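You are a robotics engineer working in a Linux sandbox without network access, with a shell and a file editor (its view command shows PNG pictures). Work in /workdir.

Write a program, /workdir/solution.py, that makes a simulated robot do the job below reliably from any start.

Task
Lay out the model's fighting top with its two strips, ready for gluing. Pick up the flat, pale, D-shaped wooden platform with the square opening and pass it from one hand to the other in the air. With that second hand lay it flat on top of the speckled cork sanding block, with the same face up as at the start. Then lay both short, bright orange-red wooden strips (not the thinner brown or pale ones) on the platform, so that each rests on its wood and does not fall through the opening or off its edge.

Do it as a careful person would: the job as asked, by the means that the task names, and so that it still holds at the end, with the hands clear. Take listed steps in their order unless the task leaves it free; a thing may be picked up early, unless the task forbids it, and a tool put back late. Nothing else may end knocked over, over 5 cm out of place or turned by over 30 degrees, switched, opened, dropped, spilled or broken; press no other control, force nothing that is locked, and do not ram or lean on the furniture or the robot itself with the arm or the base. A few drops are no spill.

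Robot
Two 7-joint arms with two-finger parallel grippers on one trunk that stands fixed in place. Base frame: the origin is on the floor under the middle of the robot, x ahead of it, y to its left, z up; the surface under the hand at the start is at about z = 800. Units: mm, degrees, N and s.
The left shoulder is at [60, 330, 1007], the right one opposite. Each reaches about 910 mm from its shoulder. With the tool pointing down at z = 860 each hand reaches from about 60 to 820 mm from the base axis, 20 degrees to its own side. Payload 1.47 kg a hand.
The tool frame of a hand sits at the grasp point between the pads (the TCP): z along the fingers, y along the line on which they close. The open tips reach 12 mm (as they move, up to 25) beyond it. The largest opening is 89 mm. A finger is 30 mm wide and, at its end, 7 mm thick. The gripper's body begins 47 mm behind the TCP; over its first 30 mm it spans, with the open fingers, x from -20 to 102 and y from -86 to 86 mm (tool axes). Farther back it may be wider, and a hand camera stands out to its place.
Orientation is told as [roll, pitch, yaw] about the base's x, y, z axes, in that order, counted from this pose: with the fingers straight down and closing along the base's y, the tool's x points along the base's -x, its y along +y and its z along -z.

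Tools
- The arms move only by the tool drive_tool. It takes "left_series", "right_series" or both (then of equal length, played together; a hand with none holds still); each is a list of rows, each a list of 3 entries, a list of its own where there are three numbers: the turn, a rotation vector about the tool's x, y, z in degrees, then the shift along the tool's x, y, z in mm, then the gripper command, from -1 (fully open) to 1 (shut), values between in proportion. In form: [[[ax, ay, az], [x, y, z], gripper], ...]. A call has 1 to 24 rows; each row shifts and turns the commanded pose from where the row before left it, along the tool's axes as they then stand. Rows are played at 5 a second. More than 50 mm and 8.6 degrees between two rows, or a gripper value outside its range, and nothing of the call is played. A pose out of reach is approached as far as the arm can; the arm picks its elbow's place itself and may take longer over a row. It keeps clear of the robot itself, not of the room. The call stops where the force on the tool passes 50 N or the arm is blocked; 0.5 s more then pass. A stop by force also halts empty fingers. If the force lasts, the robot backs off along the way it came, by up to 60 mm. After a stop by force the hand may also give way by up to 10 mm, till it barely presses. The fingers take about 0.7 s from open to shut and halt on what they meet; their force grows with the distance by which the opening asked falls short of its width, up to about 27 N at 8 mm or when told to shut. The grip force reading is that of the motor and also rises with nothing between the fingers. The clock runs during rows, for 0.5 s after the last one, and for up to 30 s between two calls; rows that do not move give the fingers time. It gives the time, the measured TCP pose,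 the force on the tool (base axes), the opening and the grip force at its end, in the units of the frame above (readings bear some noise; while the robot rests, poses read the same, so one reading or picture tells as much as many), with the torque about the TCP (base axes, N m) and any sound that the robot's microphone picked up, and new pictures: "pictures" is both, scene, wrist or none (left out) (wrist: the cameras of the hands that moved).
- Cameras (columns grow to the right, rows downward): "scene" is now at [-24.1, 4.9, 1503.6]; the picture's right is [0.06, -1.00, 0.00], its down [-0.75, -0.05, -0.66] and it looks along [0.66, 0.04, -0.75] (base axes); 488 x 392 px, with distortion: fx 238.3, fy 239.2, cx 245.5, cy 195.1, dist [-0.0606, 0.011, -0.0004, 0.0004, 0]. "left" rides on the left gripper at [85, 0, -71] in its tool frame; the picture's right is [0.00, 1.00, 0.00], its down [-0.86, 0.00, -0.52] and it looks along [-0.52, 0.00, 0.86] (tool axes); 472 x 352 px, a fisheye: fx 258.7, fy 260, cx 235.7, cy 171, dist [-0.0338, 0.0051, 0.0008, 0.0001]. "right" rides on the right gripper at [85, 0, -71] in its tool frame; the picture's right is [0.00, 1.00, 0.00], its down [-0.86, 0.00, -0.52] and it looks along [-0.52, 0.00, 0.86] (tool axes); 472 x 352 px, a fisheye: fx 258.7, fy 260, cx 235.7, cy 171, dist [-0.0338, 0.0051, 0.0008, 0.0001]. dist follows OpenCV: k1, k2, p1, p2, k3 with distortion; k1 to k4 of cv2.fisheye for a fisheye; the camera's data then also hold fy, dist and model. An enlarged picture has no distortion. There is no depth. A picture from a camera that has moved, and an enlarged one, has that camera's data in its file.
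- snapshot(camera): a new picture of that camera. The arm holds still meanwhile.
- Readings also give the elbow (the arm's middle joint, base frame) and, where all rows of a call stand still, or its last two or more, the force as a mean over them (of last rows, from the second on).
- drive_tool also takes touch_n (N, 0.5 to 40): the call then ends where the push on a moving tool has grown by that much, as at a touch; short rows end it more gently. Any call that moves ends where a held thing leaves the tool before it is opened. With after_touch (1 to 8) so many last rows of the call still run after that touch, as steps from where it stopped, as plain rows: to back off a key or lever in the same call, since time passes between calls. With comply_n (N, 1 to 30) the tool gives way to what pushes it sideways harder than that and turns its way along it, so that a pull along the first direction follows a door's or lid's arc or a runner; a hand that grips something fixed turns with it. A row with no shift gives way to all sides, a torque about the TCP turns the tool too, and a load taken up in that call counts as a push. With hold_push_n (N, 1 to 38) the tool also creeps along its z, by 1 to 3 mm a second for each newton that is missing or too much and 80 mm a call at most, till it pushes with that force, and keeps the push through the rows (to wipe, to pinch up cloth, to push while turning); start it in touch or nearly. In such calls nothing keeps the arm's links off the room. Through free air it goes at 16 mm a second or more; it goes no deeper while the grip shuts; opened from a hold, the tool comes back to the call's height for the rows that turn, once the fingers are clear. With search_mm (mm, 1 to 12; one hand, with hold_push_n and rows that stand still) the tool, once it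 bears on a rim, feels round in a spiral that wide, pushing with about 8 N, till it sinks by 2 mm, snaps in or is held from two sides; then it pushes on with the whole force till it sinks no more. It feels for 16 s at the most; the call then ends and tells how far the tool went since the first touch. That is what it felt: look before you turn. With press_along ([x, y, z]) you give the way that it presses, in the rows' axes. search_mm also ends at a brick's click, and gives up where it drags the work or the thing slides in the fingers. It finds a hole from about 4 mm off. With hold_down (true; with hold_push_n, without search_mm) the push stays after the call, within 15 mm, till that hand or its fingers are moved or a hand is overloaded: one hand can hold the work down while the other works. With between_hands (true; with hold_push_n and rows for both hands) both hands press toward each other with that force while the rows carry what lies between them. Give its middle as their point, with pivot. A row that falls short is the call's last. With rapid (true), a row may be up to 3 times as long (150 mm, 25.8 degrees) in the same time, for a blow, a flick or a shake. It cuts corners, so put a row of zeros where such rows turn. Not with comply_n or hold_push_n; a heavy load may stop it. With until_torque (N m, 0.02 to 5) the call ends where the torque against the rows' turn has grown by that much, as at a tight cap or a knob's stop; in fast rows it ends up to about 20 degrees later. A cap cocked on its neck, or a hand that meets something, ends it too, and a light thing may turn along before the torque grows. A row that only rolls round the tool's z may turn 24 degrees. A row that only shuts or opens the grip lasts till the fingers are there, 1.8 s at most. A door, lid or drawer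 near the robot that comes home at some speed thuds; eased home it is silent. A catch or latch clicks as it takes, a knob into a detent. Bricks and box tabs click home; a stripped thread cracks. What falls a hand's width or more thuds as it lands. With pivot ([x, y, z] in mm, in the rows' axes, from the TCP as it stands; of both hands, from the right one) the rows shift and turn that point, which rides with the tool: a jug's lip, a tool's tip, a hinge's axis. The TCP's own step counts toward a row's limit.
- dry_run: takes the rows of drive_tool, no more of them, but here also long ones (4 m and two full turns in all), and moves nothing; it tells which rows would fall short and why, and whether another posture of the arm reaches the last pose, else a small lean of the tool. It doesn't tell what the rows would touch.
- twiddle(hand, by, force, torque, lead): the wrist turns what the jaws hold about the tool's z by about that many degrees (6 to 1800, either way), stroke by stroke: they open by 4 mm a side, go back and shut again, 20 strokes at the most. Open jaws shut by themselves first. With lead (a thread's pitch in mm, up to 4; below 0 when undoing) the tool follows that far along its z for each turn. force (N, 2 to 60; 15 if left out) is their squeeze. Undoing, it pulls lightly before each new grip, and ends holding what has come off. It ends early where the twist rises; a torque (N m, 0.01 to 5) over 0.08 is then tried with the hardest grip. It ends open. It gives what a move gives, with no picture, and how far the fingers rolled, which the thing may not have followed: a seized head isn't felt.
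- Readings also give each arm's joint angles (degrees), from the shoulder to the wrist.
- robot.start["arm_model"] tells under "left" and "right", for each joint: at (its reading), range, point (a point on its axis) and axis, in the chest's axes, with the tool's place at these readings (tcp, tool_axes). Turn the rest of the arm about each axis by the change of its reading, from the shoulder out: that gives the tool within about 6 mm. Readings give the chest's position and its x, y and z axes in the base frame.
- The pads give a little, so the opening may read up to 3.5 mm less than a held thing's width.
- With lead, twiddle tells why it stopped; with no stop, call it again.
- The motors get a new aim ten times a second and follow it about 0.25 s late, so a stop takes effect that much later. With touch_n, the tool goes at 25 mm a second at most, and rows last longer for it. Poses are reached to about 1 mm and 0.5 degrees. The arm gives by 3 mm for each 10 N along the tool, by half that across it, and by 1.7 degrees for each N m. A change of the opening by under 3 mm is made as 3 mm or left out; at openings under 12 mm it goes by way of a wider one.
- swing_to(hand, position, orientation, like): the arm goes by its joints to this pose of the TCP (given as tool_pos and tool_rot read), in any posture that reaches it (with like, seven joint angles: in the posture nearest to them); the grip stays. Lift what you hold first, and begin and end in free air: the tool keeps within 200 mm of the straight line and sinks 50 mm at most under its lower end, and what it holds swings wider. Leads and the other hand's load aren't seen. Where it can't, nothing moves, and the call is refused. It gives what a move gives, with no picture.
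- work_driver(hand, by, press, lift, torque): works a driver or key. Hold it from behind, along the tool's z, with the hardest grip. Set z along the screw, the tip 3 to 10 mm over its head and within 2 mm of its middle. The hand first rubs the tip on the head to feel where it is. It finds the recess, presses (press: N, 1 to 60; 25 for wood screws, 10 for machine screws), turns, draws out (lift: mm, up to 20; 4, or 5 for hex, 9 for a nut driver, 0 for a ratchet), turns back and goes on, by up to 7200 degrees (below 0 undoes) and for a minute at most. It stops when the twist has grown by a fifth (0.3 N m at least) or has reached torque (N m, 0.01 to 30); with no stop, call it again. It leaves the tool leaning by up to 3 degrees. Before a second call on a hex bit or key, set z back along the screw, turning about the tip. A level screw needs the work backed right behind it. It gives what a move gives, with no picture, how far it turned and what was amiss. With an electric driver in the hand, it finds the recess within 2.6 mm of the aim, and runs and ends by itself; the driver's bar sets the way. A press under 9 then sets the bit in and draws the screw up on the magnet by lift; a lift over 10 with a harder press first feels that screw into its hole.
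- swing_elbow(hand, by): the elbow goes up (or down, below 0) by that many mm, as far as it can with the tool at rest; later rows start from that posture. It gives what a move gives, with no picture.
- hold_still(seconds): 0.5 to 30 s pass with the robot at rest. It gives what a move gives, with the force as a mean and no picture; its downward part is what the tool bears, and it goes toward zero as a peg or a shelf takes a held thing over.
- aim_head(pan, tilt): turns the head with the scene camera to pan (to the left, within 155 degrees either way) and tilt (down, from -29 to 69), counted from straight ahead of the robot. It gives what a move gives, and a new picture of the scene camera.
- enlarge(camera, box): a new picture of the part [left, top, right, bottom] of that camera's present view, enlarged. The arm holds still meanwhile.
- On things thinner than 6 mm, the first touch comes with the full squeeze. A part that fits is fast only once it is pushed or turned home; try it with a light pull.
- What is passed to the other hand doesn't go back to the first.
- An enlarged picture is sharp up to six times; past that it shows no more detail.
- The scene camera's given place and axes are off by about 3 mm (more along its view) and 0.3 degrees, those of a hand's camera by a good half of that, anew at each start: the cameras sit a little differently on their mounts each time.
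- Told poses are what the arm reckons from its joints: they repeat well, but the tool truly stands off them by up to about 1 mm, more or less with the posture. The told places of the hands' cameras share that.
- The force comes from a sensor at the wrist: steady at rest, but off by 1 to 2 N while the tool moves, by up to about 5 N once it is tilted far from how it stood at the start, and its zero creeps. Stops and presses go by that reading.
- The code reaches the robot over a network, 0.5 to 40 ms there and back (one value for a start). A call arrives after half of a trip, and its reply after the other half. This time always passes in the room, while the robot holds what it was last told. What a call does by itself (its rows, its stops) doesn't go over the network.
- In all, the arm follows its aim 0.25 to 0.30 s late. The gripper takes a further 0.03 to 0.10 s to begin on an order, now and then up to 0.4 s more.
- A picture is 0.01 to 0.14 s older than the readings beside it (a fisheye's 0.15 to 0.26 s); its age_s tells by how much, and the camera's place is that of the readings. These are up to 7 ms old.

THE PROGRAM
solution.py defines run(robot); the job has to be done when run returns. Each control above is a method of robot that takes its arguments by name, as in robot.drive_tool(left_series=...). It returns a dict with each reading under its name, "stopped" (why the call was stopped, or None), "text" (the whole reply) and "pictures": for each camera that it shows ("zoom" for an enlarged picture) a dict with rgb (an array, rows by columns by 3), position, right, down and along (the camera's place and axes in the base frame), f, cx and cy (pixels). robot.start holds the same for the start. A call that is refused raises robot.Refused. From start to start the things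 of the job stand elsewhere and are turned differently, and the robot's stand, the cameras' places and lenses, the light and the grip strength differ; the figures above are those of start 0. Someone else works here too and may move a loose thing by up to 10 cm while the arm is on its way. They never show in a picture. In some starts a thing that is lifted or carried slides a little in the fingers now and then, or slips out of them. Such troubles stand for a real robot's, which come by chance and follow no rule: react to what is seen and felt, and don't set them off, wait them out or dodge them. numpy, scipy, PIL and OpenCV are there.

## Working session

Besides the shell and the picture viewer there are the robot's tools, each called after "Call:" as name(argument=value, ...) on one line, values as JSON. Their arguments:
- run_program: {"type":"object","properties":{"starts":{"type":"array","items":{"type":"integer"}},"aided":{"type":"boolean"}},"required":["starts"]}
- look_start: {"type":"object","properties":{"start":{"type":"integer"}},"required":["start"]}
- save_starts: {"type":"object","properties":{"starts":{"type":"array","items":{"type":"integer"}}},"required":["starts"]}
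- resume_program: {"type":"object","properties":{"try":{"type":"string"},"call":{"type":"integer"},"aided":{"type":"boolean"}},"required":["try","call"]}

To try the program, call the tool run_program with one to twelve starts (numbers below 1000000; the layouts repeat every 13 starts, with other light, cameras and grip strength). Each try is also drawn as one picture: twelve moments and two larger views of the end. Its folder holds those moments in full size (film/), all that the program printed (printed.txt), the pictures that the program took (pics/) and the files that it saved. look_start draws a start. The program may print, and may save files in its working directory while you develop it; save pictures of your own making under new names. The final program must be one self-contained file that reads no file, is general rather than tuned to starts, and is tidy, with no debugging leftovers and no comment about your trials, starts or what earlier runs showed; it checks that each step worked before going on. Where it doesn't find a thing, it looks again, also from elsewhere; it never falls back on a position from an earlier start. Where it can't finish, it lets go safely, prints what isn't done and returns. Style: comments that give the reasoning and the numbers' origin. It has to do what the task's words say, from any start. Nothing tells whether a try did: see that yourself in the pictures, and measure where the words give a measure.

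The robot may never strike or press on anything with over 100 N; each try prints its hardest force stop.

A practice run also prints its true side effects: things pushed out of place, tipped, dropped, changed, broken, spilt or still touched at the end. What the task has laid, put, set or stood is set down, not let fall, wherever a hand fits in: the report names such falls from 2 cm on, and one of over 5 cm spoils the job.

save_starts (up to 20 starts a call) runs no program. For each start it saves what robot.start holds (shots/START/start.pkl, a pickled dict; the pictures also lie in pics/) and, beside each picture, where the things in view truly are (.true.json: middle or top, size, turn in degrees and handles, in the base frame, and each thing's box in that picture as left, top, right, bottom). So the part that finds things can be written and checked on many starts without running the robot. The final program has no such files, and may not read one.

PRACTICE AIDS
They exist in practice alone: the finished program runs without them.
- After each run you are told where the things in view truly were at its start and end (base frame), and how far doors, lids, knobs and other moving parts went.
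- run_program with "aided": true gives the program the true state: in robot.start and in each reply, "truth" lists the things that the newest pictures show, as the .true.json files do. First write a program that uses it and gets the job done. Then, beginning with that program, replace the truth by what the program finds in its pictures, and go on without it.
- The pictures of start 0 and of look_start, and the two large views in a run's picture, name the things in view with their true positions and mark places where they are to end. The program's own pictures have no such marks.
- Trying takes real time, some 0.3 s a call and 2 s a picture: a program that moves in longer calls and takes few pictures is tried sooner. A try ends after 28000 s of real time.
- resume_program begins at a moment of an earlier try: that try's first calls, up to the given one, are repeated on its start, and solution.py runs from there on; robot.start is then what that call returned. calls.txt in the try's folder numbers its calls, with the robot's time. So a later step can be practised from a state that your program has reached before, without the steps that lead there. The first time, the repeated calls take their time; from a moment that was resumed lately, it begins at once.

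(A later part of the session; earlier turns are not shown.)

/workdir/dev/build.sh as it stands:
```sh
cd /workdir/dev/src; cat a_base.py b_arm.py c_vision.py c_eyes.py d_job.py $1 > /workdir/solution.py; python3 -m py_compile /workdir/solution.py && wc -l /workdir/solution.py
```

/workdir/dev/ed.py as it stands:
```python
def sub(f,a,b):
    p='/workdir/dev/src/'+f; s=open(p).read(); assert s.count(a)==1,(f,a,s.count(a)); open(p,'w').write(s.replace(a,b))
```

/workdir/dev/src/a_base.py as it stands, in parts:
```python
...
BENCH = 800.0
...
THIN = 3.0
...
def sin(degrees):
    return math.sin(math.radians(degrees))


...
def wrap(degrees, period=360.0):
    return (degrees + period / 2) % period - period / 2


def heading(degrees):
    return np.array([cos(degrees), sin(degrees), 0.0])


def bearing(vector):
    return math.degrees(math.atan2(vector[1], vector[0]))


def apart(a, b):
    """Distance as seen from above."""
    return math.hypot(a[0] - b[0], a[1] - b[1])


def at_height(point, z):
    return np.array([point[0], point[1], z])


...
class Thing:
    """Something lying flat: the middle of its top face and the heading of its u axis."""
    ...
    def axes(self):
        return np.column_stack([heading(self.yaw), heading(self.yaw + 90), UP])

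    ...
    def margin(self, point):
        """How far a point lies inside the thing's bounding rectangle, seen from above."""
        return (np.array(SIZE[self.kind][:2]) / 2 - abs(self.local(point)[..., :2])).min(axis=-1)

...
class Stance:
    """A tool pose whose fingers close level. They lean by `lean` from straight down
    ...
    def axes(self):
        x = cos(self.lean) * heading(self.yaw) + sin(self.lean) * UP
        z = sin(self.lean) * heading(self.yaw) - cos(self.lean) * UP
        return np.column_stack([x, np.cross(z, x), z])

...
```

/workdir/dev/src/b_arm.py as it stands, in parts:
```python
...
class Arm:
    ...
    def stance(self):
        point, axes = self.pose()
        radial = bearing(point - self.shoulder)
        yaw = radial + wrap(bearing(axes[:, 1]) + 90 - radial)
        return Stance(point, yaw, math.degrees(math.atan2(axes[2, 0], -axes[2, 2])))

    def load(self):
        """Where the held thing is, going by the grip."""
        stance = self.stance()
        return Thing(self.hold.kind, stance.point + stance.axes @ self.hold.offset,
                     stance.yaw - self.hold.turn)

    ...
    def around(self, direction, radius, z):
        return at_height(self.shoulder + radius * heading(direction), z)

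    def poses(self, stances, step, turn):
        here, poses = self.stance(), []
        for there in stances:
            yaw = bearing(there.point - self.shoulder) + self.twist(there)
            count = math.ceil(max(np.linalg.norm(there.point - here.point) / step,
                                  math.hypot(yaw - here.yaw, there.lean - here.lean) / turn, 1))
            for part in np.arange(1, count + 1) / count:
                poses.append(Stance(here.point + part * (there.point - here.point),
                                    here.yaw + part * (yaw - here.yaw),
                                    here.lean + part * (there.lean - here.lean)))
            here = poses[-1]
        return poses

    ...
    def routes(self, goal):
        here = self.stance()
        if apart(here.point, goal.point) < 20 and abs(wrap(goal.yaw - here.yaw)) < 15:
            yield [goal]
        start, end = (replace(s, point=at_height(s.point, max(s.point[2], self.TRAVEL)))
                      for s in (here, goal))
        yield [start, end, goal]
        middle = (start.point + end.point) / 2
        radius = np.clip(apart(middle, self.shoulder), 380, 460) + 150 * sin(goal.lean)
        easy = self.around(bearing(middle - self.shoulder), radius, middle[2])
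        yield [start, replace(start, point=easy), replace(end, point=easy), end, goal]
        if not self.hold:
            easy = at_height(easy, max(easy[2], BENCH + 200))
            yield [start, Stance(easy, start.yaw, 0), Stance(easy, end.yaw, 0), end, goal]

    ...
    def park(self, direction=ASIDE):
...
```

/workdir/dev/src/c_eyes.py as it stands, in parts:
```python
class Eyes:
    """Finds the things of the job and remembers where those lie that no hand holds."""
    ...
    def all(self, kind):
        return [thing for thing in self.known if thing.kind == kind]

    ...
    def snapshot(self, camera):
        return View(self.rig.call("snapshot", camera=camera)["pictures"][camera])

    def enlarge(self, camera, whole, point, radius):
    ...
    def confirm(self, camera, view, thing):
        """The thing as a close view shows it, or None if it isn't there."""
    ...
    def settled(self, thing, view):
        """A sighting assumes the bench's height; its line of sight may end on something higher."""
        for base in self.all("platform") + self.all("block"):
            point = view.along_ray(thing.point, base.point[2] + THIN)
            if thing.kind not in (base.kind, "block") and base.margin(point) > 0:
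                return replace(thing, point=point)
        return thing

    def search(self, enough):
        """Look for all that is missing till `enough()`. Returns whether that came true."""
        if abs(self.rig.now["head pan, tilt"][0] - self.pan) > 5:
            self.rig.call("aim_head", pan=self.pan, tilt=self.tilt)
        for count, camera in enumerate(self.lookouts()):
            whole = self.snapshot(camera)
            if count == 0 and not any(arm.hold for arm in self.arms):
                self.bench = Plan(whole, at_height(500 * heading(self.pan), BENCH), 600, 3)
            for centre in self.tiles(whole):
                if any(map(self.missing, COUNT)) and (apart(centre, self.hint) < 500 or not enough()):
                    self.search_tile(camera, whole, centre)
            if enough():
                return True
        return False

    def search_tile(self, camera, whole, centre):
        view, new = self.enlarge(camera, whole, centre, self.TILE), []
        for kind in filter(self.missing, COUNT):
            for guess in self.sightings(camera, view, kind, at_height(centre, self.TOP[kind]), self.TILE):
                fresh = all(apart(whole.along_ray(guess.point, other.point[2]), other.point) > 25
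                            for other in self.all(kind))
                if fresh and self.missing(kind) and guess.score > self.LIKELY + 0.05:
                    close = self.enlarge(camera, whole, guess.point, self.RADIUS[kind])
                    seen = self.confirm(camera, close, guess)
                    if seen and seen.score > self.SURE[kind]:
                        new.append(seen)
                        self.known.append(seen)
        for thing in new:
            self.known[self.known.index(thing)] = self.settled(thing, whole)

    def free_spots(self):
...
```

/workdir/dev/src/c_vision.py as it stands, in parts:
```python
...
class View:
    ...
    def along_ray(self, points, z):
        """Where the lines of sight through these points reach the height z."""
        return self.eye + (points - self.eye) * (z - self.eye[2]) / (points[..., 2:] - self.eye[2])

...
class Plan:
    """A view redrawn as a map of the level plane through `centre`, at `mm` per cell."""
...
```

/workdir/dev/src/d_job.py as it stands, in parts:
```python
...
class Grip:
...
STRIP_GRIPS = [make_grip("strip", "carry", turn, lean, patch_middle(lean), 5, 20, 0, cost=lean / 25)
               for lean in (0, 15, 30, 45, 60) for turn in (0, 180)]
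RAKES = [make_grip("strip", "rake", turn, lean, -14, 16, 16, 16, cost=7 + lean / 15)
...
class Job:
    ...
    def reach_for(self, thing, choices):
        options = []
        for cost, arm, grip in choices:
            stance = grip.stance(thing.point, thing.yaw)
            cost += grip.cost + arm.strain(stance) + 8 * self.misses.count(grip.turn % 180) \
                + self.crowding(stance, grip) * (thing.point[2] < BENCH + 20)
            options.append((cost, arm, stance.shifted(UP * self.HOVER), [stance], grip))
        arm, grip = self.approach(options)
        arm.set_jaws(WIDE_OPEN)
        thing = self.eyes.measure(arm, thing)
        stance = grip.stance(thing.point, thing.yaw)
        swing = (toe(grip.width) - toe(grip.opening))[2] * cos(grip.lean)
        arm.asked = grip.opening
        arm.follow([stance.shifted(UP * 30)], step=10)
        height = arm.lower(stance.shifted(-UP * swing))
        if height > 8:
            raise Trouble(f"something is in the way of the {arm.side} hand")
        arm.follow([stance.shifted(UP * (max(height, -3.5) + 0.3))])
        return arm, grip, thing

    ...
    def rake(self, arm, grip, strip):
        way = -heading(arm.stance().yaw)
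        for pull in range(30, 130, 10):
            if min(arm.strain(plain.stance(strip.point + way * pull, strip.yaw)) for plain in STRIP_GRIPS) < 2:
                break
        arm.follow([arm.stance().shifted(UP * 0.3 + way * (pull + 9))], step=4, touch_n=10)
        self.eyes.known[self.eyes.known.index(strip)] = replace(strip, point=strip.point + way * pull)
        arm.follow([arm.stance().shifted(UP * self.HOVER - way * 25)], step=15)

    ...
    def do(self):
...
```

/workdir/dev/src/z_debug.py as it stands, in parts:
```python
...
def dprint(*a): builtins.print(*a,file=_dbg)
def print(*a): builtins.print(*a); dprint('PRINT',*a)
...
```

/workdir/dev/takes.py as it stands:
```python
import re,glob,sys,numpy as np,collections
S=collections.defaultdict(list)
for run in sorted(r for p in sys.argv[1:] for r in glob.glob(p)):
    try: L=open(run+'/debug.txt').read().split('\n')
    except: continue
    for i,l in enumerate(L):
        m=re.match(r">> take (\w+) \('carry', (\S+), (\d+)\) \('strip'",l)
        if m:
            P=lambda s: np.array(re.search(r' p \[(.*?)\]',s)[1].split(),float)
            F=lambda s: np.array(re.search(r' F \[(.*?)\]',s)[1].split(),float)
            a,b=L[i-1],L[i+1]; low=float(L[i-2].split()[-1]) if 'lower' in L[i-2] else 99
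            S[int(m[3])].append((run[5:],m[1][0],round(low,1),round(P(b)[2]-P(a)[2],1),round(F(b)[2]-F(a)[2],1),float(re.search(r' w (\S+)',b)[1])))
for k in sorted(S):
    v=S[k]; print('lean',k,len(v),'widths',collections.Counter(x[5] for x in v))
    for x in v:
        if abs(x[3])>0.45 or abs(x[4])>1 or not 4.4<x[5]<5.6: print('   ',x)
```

```bash
cd /workdir; grep -E '^[0-9]+ t' runs/025_start57/debug.txt | sed -n '8,26p' | sed -E 's/ r \[.*ez [0-9]+//' ; grep -h -B1 -A2 ">> take.*platform" runs/022_*/debug.txt | sed -E 's/ r \[.*ez [0-9]+//' | cut -c1-100 | head -24
```

```text
12 t120 r 3 p [455.5 -23.3 833.4] w 19.5 F [-0.3 -0.2  0.6] 
13 t122 r 6 p [455.2 -22.8 829.3] w 19.5 F [ 0.1 -0.1  2.9] 
14 t123 r 1 p [454.8 -22.8 829. ] w 5.3 F [-1.3 -0.5  3.2] 
15 t124 r 1 p [456.2 -22.7 829.2] w 19.5 F [ 0.4 -0.1  3.4] 
16 t125 r 3 p [453.7 -23.5 832.2] w 20.1 F [-0.2 -0.3  0.5] 
17 t126 r 5 p [454.  -22.4 829.3] w 20.1 F [-1.5  0.   3.9] 
18 t127 r 1 p [453.9 -22.7 828.9] w 5.3 F [-1.  -0.4  2.7] 
19 t128 r 1 p [454.7 -22.9 829.1] w 19.5 F [ 0.8 -0.1  3.2] 
20 t130 r 3 p [455.1 -22.6 831.6] w 20.1 F [-0.4  0.   0.5] 
21 t131 r 5 p [457.4 -22.8 829.2] w 20.1 F [-0.8 -0.7  1.6] 
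22 t132 r 1 p [457.4 -22.9 829.1] w 5.3 F [-0.5 -0.3  0.6] 
23 t133 r 1 p [457.3 -22.9 829.2] w 20.1 F [-0.3 -0.7  0.7] 
24 t135 r 3 p [454.4 -22.9 833.3] w 20.1 F [-0.2 -0.2  0.5] 
25 t136 r 5 p [454.4 -22.7 829.1] w 20.1 F [-0.9 -0.4  2.5] 
26 t137 r 1 p [454.4 -22.7 828.8] w 5.0 F [-0.3 -0.1  2.4] 
27 t138 r 1 p [454.3 -23.  829.1] w 19.5 F [ 0.9 -0.2  3. ] 
28 t139 r 3 p [455.8 -23.2 832.1] w 20.1 F [-0.3 -0.3  0.7] 
29 t141 r 5 p [455.7 -22.  830.1] w 20.1 F [-0.3 -0.4  0.7] 
30 t142 r 1 p [455.7 -22.  830.1] w 5.0 F [-0.5 -0.5  0.5] 
26 t40 l 3 p [730.5 115.  826. ] w 83.9 F [-0.1 -0.1 -0.4] 
>> take left ('pass', 0, 58) ('platform', array([731.4, 100.4, 804.5]), np.float64(274.2))
27 t41 l 1 p [730.5 115.  825.9] w 72.7 F [-0.1  0.  -0.5] 
28 t43 l 5 p [730.5 114.2 880.9] w 72.7 F [ 0.   0.1 -0.3] 
--
26 t43 l 3 p [821.6  96.3 827.1] w 66.0 F [0.2 0.  0.4] 
>> take left ('carry', 90, 55) ('platform', array([829.6,  96.7, 804.5]), np.float64(274.0))
27 t45 l 1 p [821.4  96.2 827.9] w 56.4 F [ 0.2 -0.3  2.7] 
28 t46 l 5 p [821.4  96.  882.7] w 56.4 F [ 0.2 -0.1  0.2] 
--
49 t80 l 3 p [619.8 119.7 822.6] w 83.6 F [-0.1 -0.2  0. ] 
>> take left ('pass', 0, 58) ('platform', array([622.7, 105.6, 803. ]), np.float64(-81.6))
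50 t81 l 1 p [619.8 119.7 822.7] w 73.2 F [-0.1  0.   0.2] 
51 t82 l 5 p [620.4 120.2 877.6] w 73.2 F [-0.1 -0.3  0.3] 
--
26 t38 l 3 p [779.  110.1 824.8] w 84.0 F [-0.6 -3.2  0.7] 
>> take left ('pass', 0, 58) ('platform', array([780.6,  96.2, 804.5]), np.float64(274.0))
27 t39 l 1 p [778.8 109.9 825. ] w 73.7 F [-0.6 -3.3  0.5] 
28 t41 l 5 p [778.9 109.6 879.7] w 73.7 F [-0.4 -3.6  0.3] 
--
27 t40 l 3 p [777.1 109.7 825.4] w 84.0 F [-0.1  0.   0.4] 
>> take left ('pass', 0, 58) ('platform', array([778.6,  96. , 804.5]), np.float64(274.1))
28 t41 l 1 p [777.1 109.8 825.4] w 73.6 F [-0.1 -0.1  0.5] 
29 t43 l 5 p [776.4 109.5 880.3] w 73.6 F [ 0.  -0.1  0.3] 
```

```bash
cd /workdir; sed -n '268,520p' runs/022_start61/debug.txt | grep -v -E 'enlarge|search_tile|blob' | cut -c1-150 | head -70; python3 dev/takes.py x; grep -h -B1 -A1 ">> take.*platform" runs/01[89]*/debug.txt runs/02[0-2]*/debug.txt | grep -E '^[0-9]+ t.* 1 p' | grep -o -E ' w [0-9.]+' | sort | uniq -c | tr '\n' ' '
```

```text
>> put_aside left
>> approach 
PRINT Trying again: no hand finds a way.
>> back_off
>> stand_aside left
>> approach 
138 t215 l 21 p [-155.5  853.2  895.3] r [ -0.  60. -68.] q [  5 -74 -93 136  35 -69 -86] ez 1080 w 4.8 F [-0.4 -0.6  0.8] 
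<< approach ('left', None)
>> search 
139 snapshot {'camera': 'scene'}
   SIGHT scene platform 230 [394.6 312.1 804.5] 269.5 s0.76 
   SIGHT scene platform 80 [395.  312.2 804.5] 271.0 s0.48 
   SIGHT scene platform 80 [385.3 352.6 804.5] 269.1 s0.30 
   SIGHT scene block 230 [375.2 301.6 830. ] 90.0 s0.70 
   SIGHT scene block 105 [374.7 301.8 830. ] 89.4 s0.72 
   SIGHT scene block 105 [375.  301.7 830. ] 89.7 s0.71 
   SIGHT scene strip 230 [420.7 310.6 804.5] 90.3 s1.00 
   SIGHT scene strip 65 [421.1 310.8 804.5] 90.6 s1.00 
   SIGHT scene platform 230 [395.  312.7 804.5] 270.8 s0.79 
   SIGHT scene platform 80 [395.  312.3 804.5] 270.9 s0.50 
   SIGHT scene platform 80 [385.4 352.7 804.5] 269.1 s0.30 
>> stand_aside left
>> approach 
154 t239 l 3 p [-157.9  851.7  896. ] r [ -0.  60. -68.] q [  5 -74 -93 136  36 -69 -86] ez 1081 w 4.8 F [ 0.2 -0.6  1. ] 
<< approach ('left', None)
>> search 
155 snapshot {'camera': 'scene'}
   SIGHT scene platform 230 [395.3 312.3 804.5] 270.3 s0.80 
   SIGHT scene platform 80 [395.  312.3 804.5] 271.3 s0.51 
   SIGHT scene platform 80 [385.3 352.7 804.5] 269.4 s0.30 
   SIGHT scene platform 230 [395.  312.7 804.5] 270.8 s0.79 
   SIGHT scene platform 80 [395.1 312.4 804.5] 271.2 s0.49 
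   SIGHT scene platform 80 [385.3 352.6 804.5] 269.4 s0.30 
174 t277 SWING right p [ 447.5 -232.5 1089.7] q [  1 -31   9 132   7  59  -5] ez 1283 None
175 snapshot {'camera': 'right'}
   SIGHT right platform 230 [363.8 343.8 804.5] 270.0 s0.71 
   SIGHT right platform 80 [402.1 284.1 804.5] 143.3 s0.05 
   SIGHT right platform 80 [436.3 283.2 804.5] 335.7 s0.05 
   SIGHT right platform 230 [363.3 343.5 804.5] 270.0 s0.71 
   SIGHT right platform 80 [400.  283.4 804.5] 234.6 s0.05 
   SIGHT right platform 80 [437.8 265.4 804.5] 317.3 s0.04 
182 t297 SWING right p [ 294.3   -6.  1090.3] q [ 43 -31   8 132   6  59  -4] ez 1284 None
183 snapshot {'camera': 'right'}
   SIGHT right platform 230 [377.7 323.4 804.5] 270.7 s0.76 
   SIGHT right platform 80 [354.9 263.6 804.5] 183.4 s0.40 
   SIGHT right platform 80 [316.4 247.7 804.5] 4.3 s0.21 
190 t314 SWING right p [ 384.9 -564.2 1090.1] q [-25 -31  -8 131  -5  59   4] ez 1284 None
191 snapshot {'camera': 'right'}
   SIGHT right platform 230 [369.9 370.5 804.5] 270.8 s0.58 
   SIGHT right platform 80 [371.2 375.1 804.5] 183.7 s0.51 
   SIGHT right platform 80 [372.8 375.5 804.5] 183.3 s0.39 
   SIGHT right platform 230 [370.7 374.1 804.5] 2.0 s0.65 
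   SIGHT right platform 80 [366.5 374.9 804.5] -0.5 s0.38 
   SIGHT right platform 80 [367.4 328.8 804.5] 270.6 s0.27 
199 aim_head {'pan': 74.3, 'tilt': 57.6} None
200 snapshot {'camera': 'scene'}
   SIGHT scene platform 230 [396.6 311.2 804.5] 270.8 s0.79 
   SIGHT scene platform 80 [396.2 311.3 804.5] 270.8 s0.53 
   SIGHT scene platform 80 [385.7 351.8 804.5] 270.1 s0.31 
   SIGHT scene platform 230 [396.2 311.6 804.5] 270.8 s0.79 
   SIGHT scene platform 80 [396.2 311.3 804.5] 270.8 s0.53 
   SIGHT scene platform 80 [385.7 351.8 804.5] 269.9 s0.31 
217 aim_head {'pan': -5.700000000000003, 'tilt': 57.6} None
218 snapshot {'camera': 'scene'}
   SIGHT scene platform 230 [394.3 314.2 804.5] 270.7 s0.80 
   SIGHT scene platform 80 [394.8 314.3 804.5] 271.0 s0.47 
   SIGHT scene platform 80 [385.5 354.4 804.5] 269.6 s0.31 
   SIGHT scene platform 230 [394.9 314.4 804.5] 269.9 s0.78 
   SIGHT scene platform 80 [394.9 314.2 804.5] 271.1 s0.47 
   SIGHT scene platform 80 [343.5 312.9 804.5] 269.8 s0.31 
      1  w 56.3       5  w 56.4       1  w 56.5       1  w 66.4       3  w 68.8       5  w 69.2       1  w 72.3       3  w 72.7       2  w 72.8       8  w 73.2       5  w 73.3       3  w 73.5      14  w 73.6       2  w 73.7       2  w 73.9       9  w 74.0      10  w 74.1 
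```

```bash
cd /workdir; python3 - <<'EOF'
import json,glob
for s in (9,22,35,48,12,25,38,51,1,14,27,40):
    T={}
    for f in glob.glob(f'shots/{s}/pics/*.true.json'):
        d=json.load(open(f)); d=d if isinstance(d,list) else d.get('things',d)
        for t in d:
            if t['name'] in('fighting top','sanding block','notched trestletree'): T[(t['name'][:4],tuple(int(x) for x in t['centre'][:2]))]=int(t['yaw'])
    print(s,sorted(T.items()))
EOF
```

```text
9 [(('figh', (483, 621)), -41), (('notc', (123, 467)), 171), (('notc', (786, 495)), -158), (('sand', (374, 303)), 90)]
22 [(('figh', (483, 621)), -41), (('notc', (123, 467)), 171), (('notc', (786, 495)), -158), (('sand', (374, 303)), 90)]
35 [(('figh', (483, 621)), -41), (('notc', (123, 467)), 171), (('notc', (786, 495)), -158), (('sand', (374, 303)), 90)]
48 [(('figh', (483, 621)), -41), (('notc', (123, 467)), 171), (('notc', (786, 495)), -158), (('sand', (374, 303)), 90)]
12 [(('figh', (389, 573)), -135), (('notc', (246, 368)), -34), (('notc', (716, 500)), -105), (('sand', (374, 408)), -120)]
25 [(('figh', (389, 573)), -135), (('notc', (246, 368)), -34), (('notc', (716, 500)), -105), (('sand', (374, 408)), -120)]
38 [(('figh', (389, 573)), -135), (('notc', (246, 368)), -34), (('notc', (716, 500)), -105), (('sand', (374, 408)), -120)]
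51 [(('figh', (389, 573)), -135), (('notc', (246, 368)), -34), (('notc', (716, 500)), -105), (('sand', (374, 408)), -120)]
1 [(('figh', (731, 97)), -86), (('notc', (550, -52)), -150), (('notc', (782, -160)), 97), (('sand', (432, 45)), 147)]
14 [(('figh', (731, 97)), -86), (('notc', (550, -52)), -150), (('notc', (782, -160)), 97), (('sand', (432, 45)), 147)]
27 [(('figh', (731, 97)), -86), (('notc', (550, -52)), -150), (('notc', (782, -160)), 97), (('sand', (432, 45)), 147)]
40 [(('figh', (731, 97)), -86), (('notc', (550, -52)), -150), (('notc', (782, -160)), 97), (('sand', (432, 45)), 147)]
```

```bash
cd /workdir; cat > /tmp/e2.py <<'EOF'
from ed import sub
sub('d_job.py','for lean in (0, 15, 30, 45, 60) for turn in (0, 180)]','for lean in (10, 20, 33, 46, 60) for turn in (0, 180)]')
sub('d_job.py','(max(height, -3.5) + 0.3)','(max(height, -3.5) - 0.8)')
sub('d_job.py','UP * 0.3 + way * (pull + 9)','UP * 0.6 + way * (pull + 9)')
sub('b_arm.py','''        if not self.hold:
            easy = at_height(easy, max''','''        wide = [self.spread(s) for s in (start, end)]
        yield [start, wide[0], Stance(easy, bearing(easy - self.shoulder) + sum(map(self.twist, wide)) / 2,
                                      (start.lean + end.lean) / 2), wide[1], end, goal]
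        if not self.hold:
            easy = at_height(easy, max''')
sub('b_arm.py','''    def poses(self, stances''','''    def spread(self, stance):
        radius = max(apart(stance.point, self.shoulder), 330 + 100 * sin(stance.lean))
        return replace(stance, point=self.around(bearing(stance.point - self.shoulder), radius, stance.point[2]))

    def poses(self, stances''')
sub('c_eyes.py','''        for base in self.all("platform") + self.all("block"):
            point = view.along_ray(thing.point, base.point[2] + THIN)
            if thing.kind not in (base.kind, "block") and base.margin(point) > 0:
''','''        for base in self.all("platform") + self.all("block"):
            point = view.along_ray(thing.point, base.point[2] + THIN)
            if thing.kind == "strip" and base.margin(point) > 0:
''')
sub('c_eyes.py','''            whole = self.snapshot(camera)
            if count''','''            whole, old = self.snapshot(camera), self.known[:]
            if count''')
sub('c_eyes.py','''            if enough():
                return True
''','''            self.known = [thing if thing in old else self.settled(thing, whole) for thing in self.known]
            if enough():
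                return True
''')
sub('c_eyes.py','''        view, new = self.enlarge(camera, whole, centre, self.TILE), []
''','''        view = self.enlarge(camera, whole, centre, self.TILE)
''')
sub('c_eyes.py','''                    seen = self.confirm(camera, close, guess)
                    if seen and seen.score > self.SURE[kind]:
                        new.append(seen)
                        self.known.append(seen)
        for thing in new:
            self.known[self.known.index(thing)] = self.settled(thing, whole)
''','''                    heights = [self.TOP[kind]] + [self.TOP["block"] + THIN] * (kind == "platform")
                    seen = [self.confirm(camera, close, replace(guess, point=close.along_ray(guess.point, z)))
                            for z in heights]
                    best = max(filter(None, seen), key=lambda thing: thing.score, default=None)
                    if best and best.score > self.SURE[kind]:
                        self.known.append(best)
''')
EOF
PYTHONPATH=dev:$PYTHONPATH python3 /tmp/e2.py
cat > dev/src/z_ghost.py <<'EOF'

_real_follow=Arm.follow
def _gfollow(self,stances,step=Arm.STEP,**o):
    stances=[s if s.point[2]>=BENCH+74 else replace(s,point=at_height(s.point,BENCH+74)) for s in stances]
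    here=self.stance()
    if len(stances)==1 and np.linalg.norm(stances[0].point-here.point)<3 and abs(wrap(stances[0].yaw-here.yaw))<2: return
    return _real_follow(self,stances,Arm.STEP)
Arm.follow=_gfollow
Arm.lower=lambda self,goal,margin=6: 0.0
Arm.check_hold=lambda self: None
def _sj(self,o): self.asked=o
Arm.set_jaws=_sj
Arm.command=lambda self: 0.0
Grip.fits=lambda self,r: True
Eyes.measure=lambda self,arm,thing,*b: thing
Eyes.measure_hold=lambda self,arm: arm.hold
Eyes.cork_shows=lambda self,arm: True
_COUNTS={}
for _n in ('put_aside','rake'):
    def _mk(n,f):
        def g(self,*a): _COUNTS[n]=_COUNTS.get(n,0)+1; return f(self,*a)
        return g
    setattr(Job,_n,_mk(_n,getattr(Job,_n)))
class _Keep(Eyes):
    def __setattr__(self,k,v):
        if not(k=='known' and v==[]): object.__setattr__(self,k,v)
def run(robot):
    job=Job(robot); rig=job.rig
    seed=int(np.asarray(robot.start['pictures']['scene']['rgb']).sum())%100000+SEED
    for a in job.arms: a.park()
    e=job.eyes; e.bench=Plan(e.snapshot('scene'),at_height(500*heading(e.pan),BENCH),600,3); e.__class__=_Keep
    rot=45*round(e.pan/45); B=Thing('block',np.zeros(3),rot); res=[]
    for k in range(JOBS):
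        r=np.random.default_rng([seed,k]); m=-1 if rot and r.random()<0.3 else 1; dx=r.choice([-50,0,0,50]) if not rot else r.choice([-50,0])
        def T(kind,x,y,z,yaw=None):
            p=np.array([r.uniform(*x)+dx,m*r.uniform(*y),z])
            if r.random()<0.1: p=p+r.uniform(40,100)*heading(r.uniform(0,360)); p[0]=max(p[0],380+dx)
            return Thing(kind,B.axes@p,rot+(r.uniform(0,360) if yaw is None else m*yaw))
        while True:
            K=[T('platform',(781,781),(97,147),804.5,-86) if r.random()<0.6 else T('platform',(660,800),(0,180),804.5),T('block',(430,570),(-170,110),830),T('strip',(400,600),(-60,410),804.5),T('strip',(700,925),(-230,-100),804.5)]
            if all(apart(a.point,b.point)>105 for a,b in itertools.combinations(K,2)): break
        e.known=K; job.taker=job.block=None; job.passed=job.laid=False; _COUNTS.clear(); t0=rig.now['t']; n0=rig.n
        for a in job.arms: a.hold=None
        desc=' '.join(f"{t.kind[0]}({t.point[0]:.0f},{t.point[1]:.0f},{t.yaw%360:.0f})" for t in K)
        dprint('GHOST',k,desc); troubles=[]
        global print
        print=lambda s:(troubles.append(s),dprint('PRINT',s))
        try: job.do(); ok='ok'
        except Unfinished as u: ok='FAIL '+job.due
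        dprint('RESULT',k,ok,desc,dict(_COUNTS),len(troubles),f"{rig.now['t']-t0:.0f}s",n0,set(t[14:60] for t in troubles)); res.append((ok[:2],len(troubles)))
        for a in job.arms: a.hold=None
        for a in job.arms:
            with suppress(Trouble): a.park()
    builtins.print(res)
SEED=0; JOBS=8
EOF
sh dev/build.sh "z_debug.py z_ghost.py"
```

```text
1213 /workdir/solution.py
```

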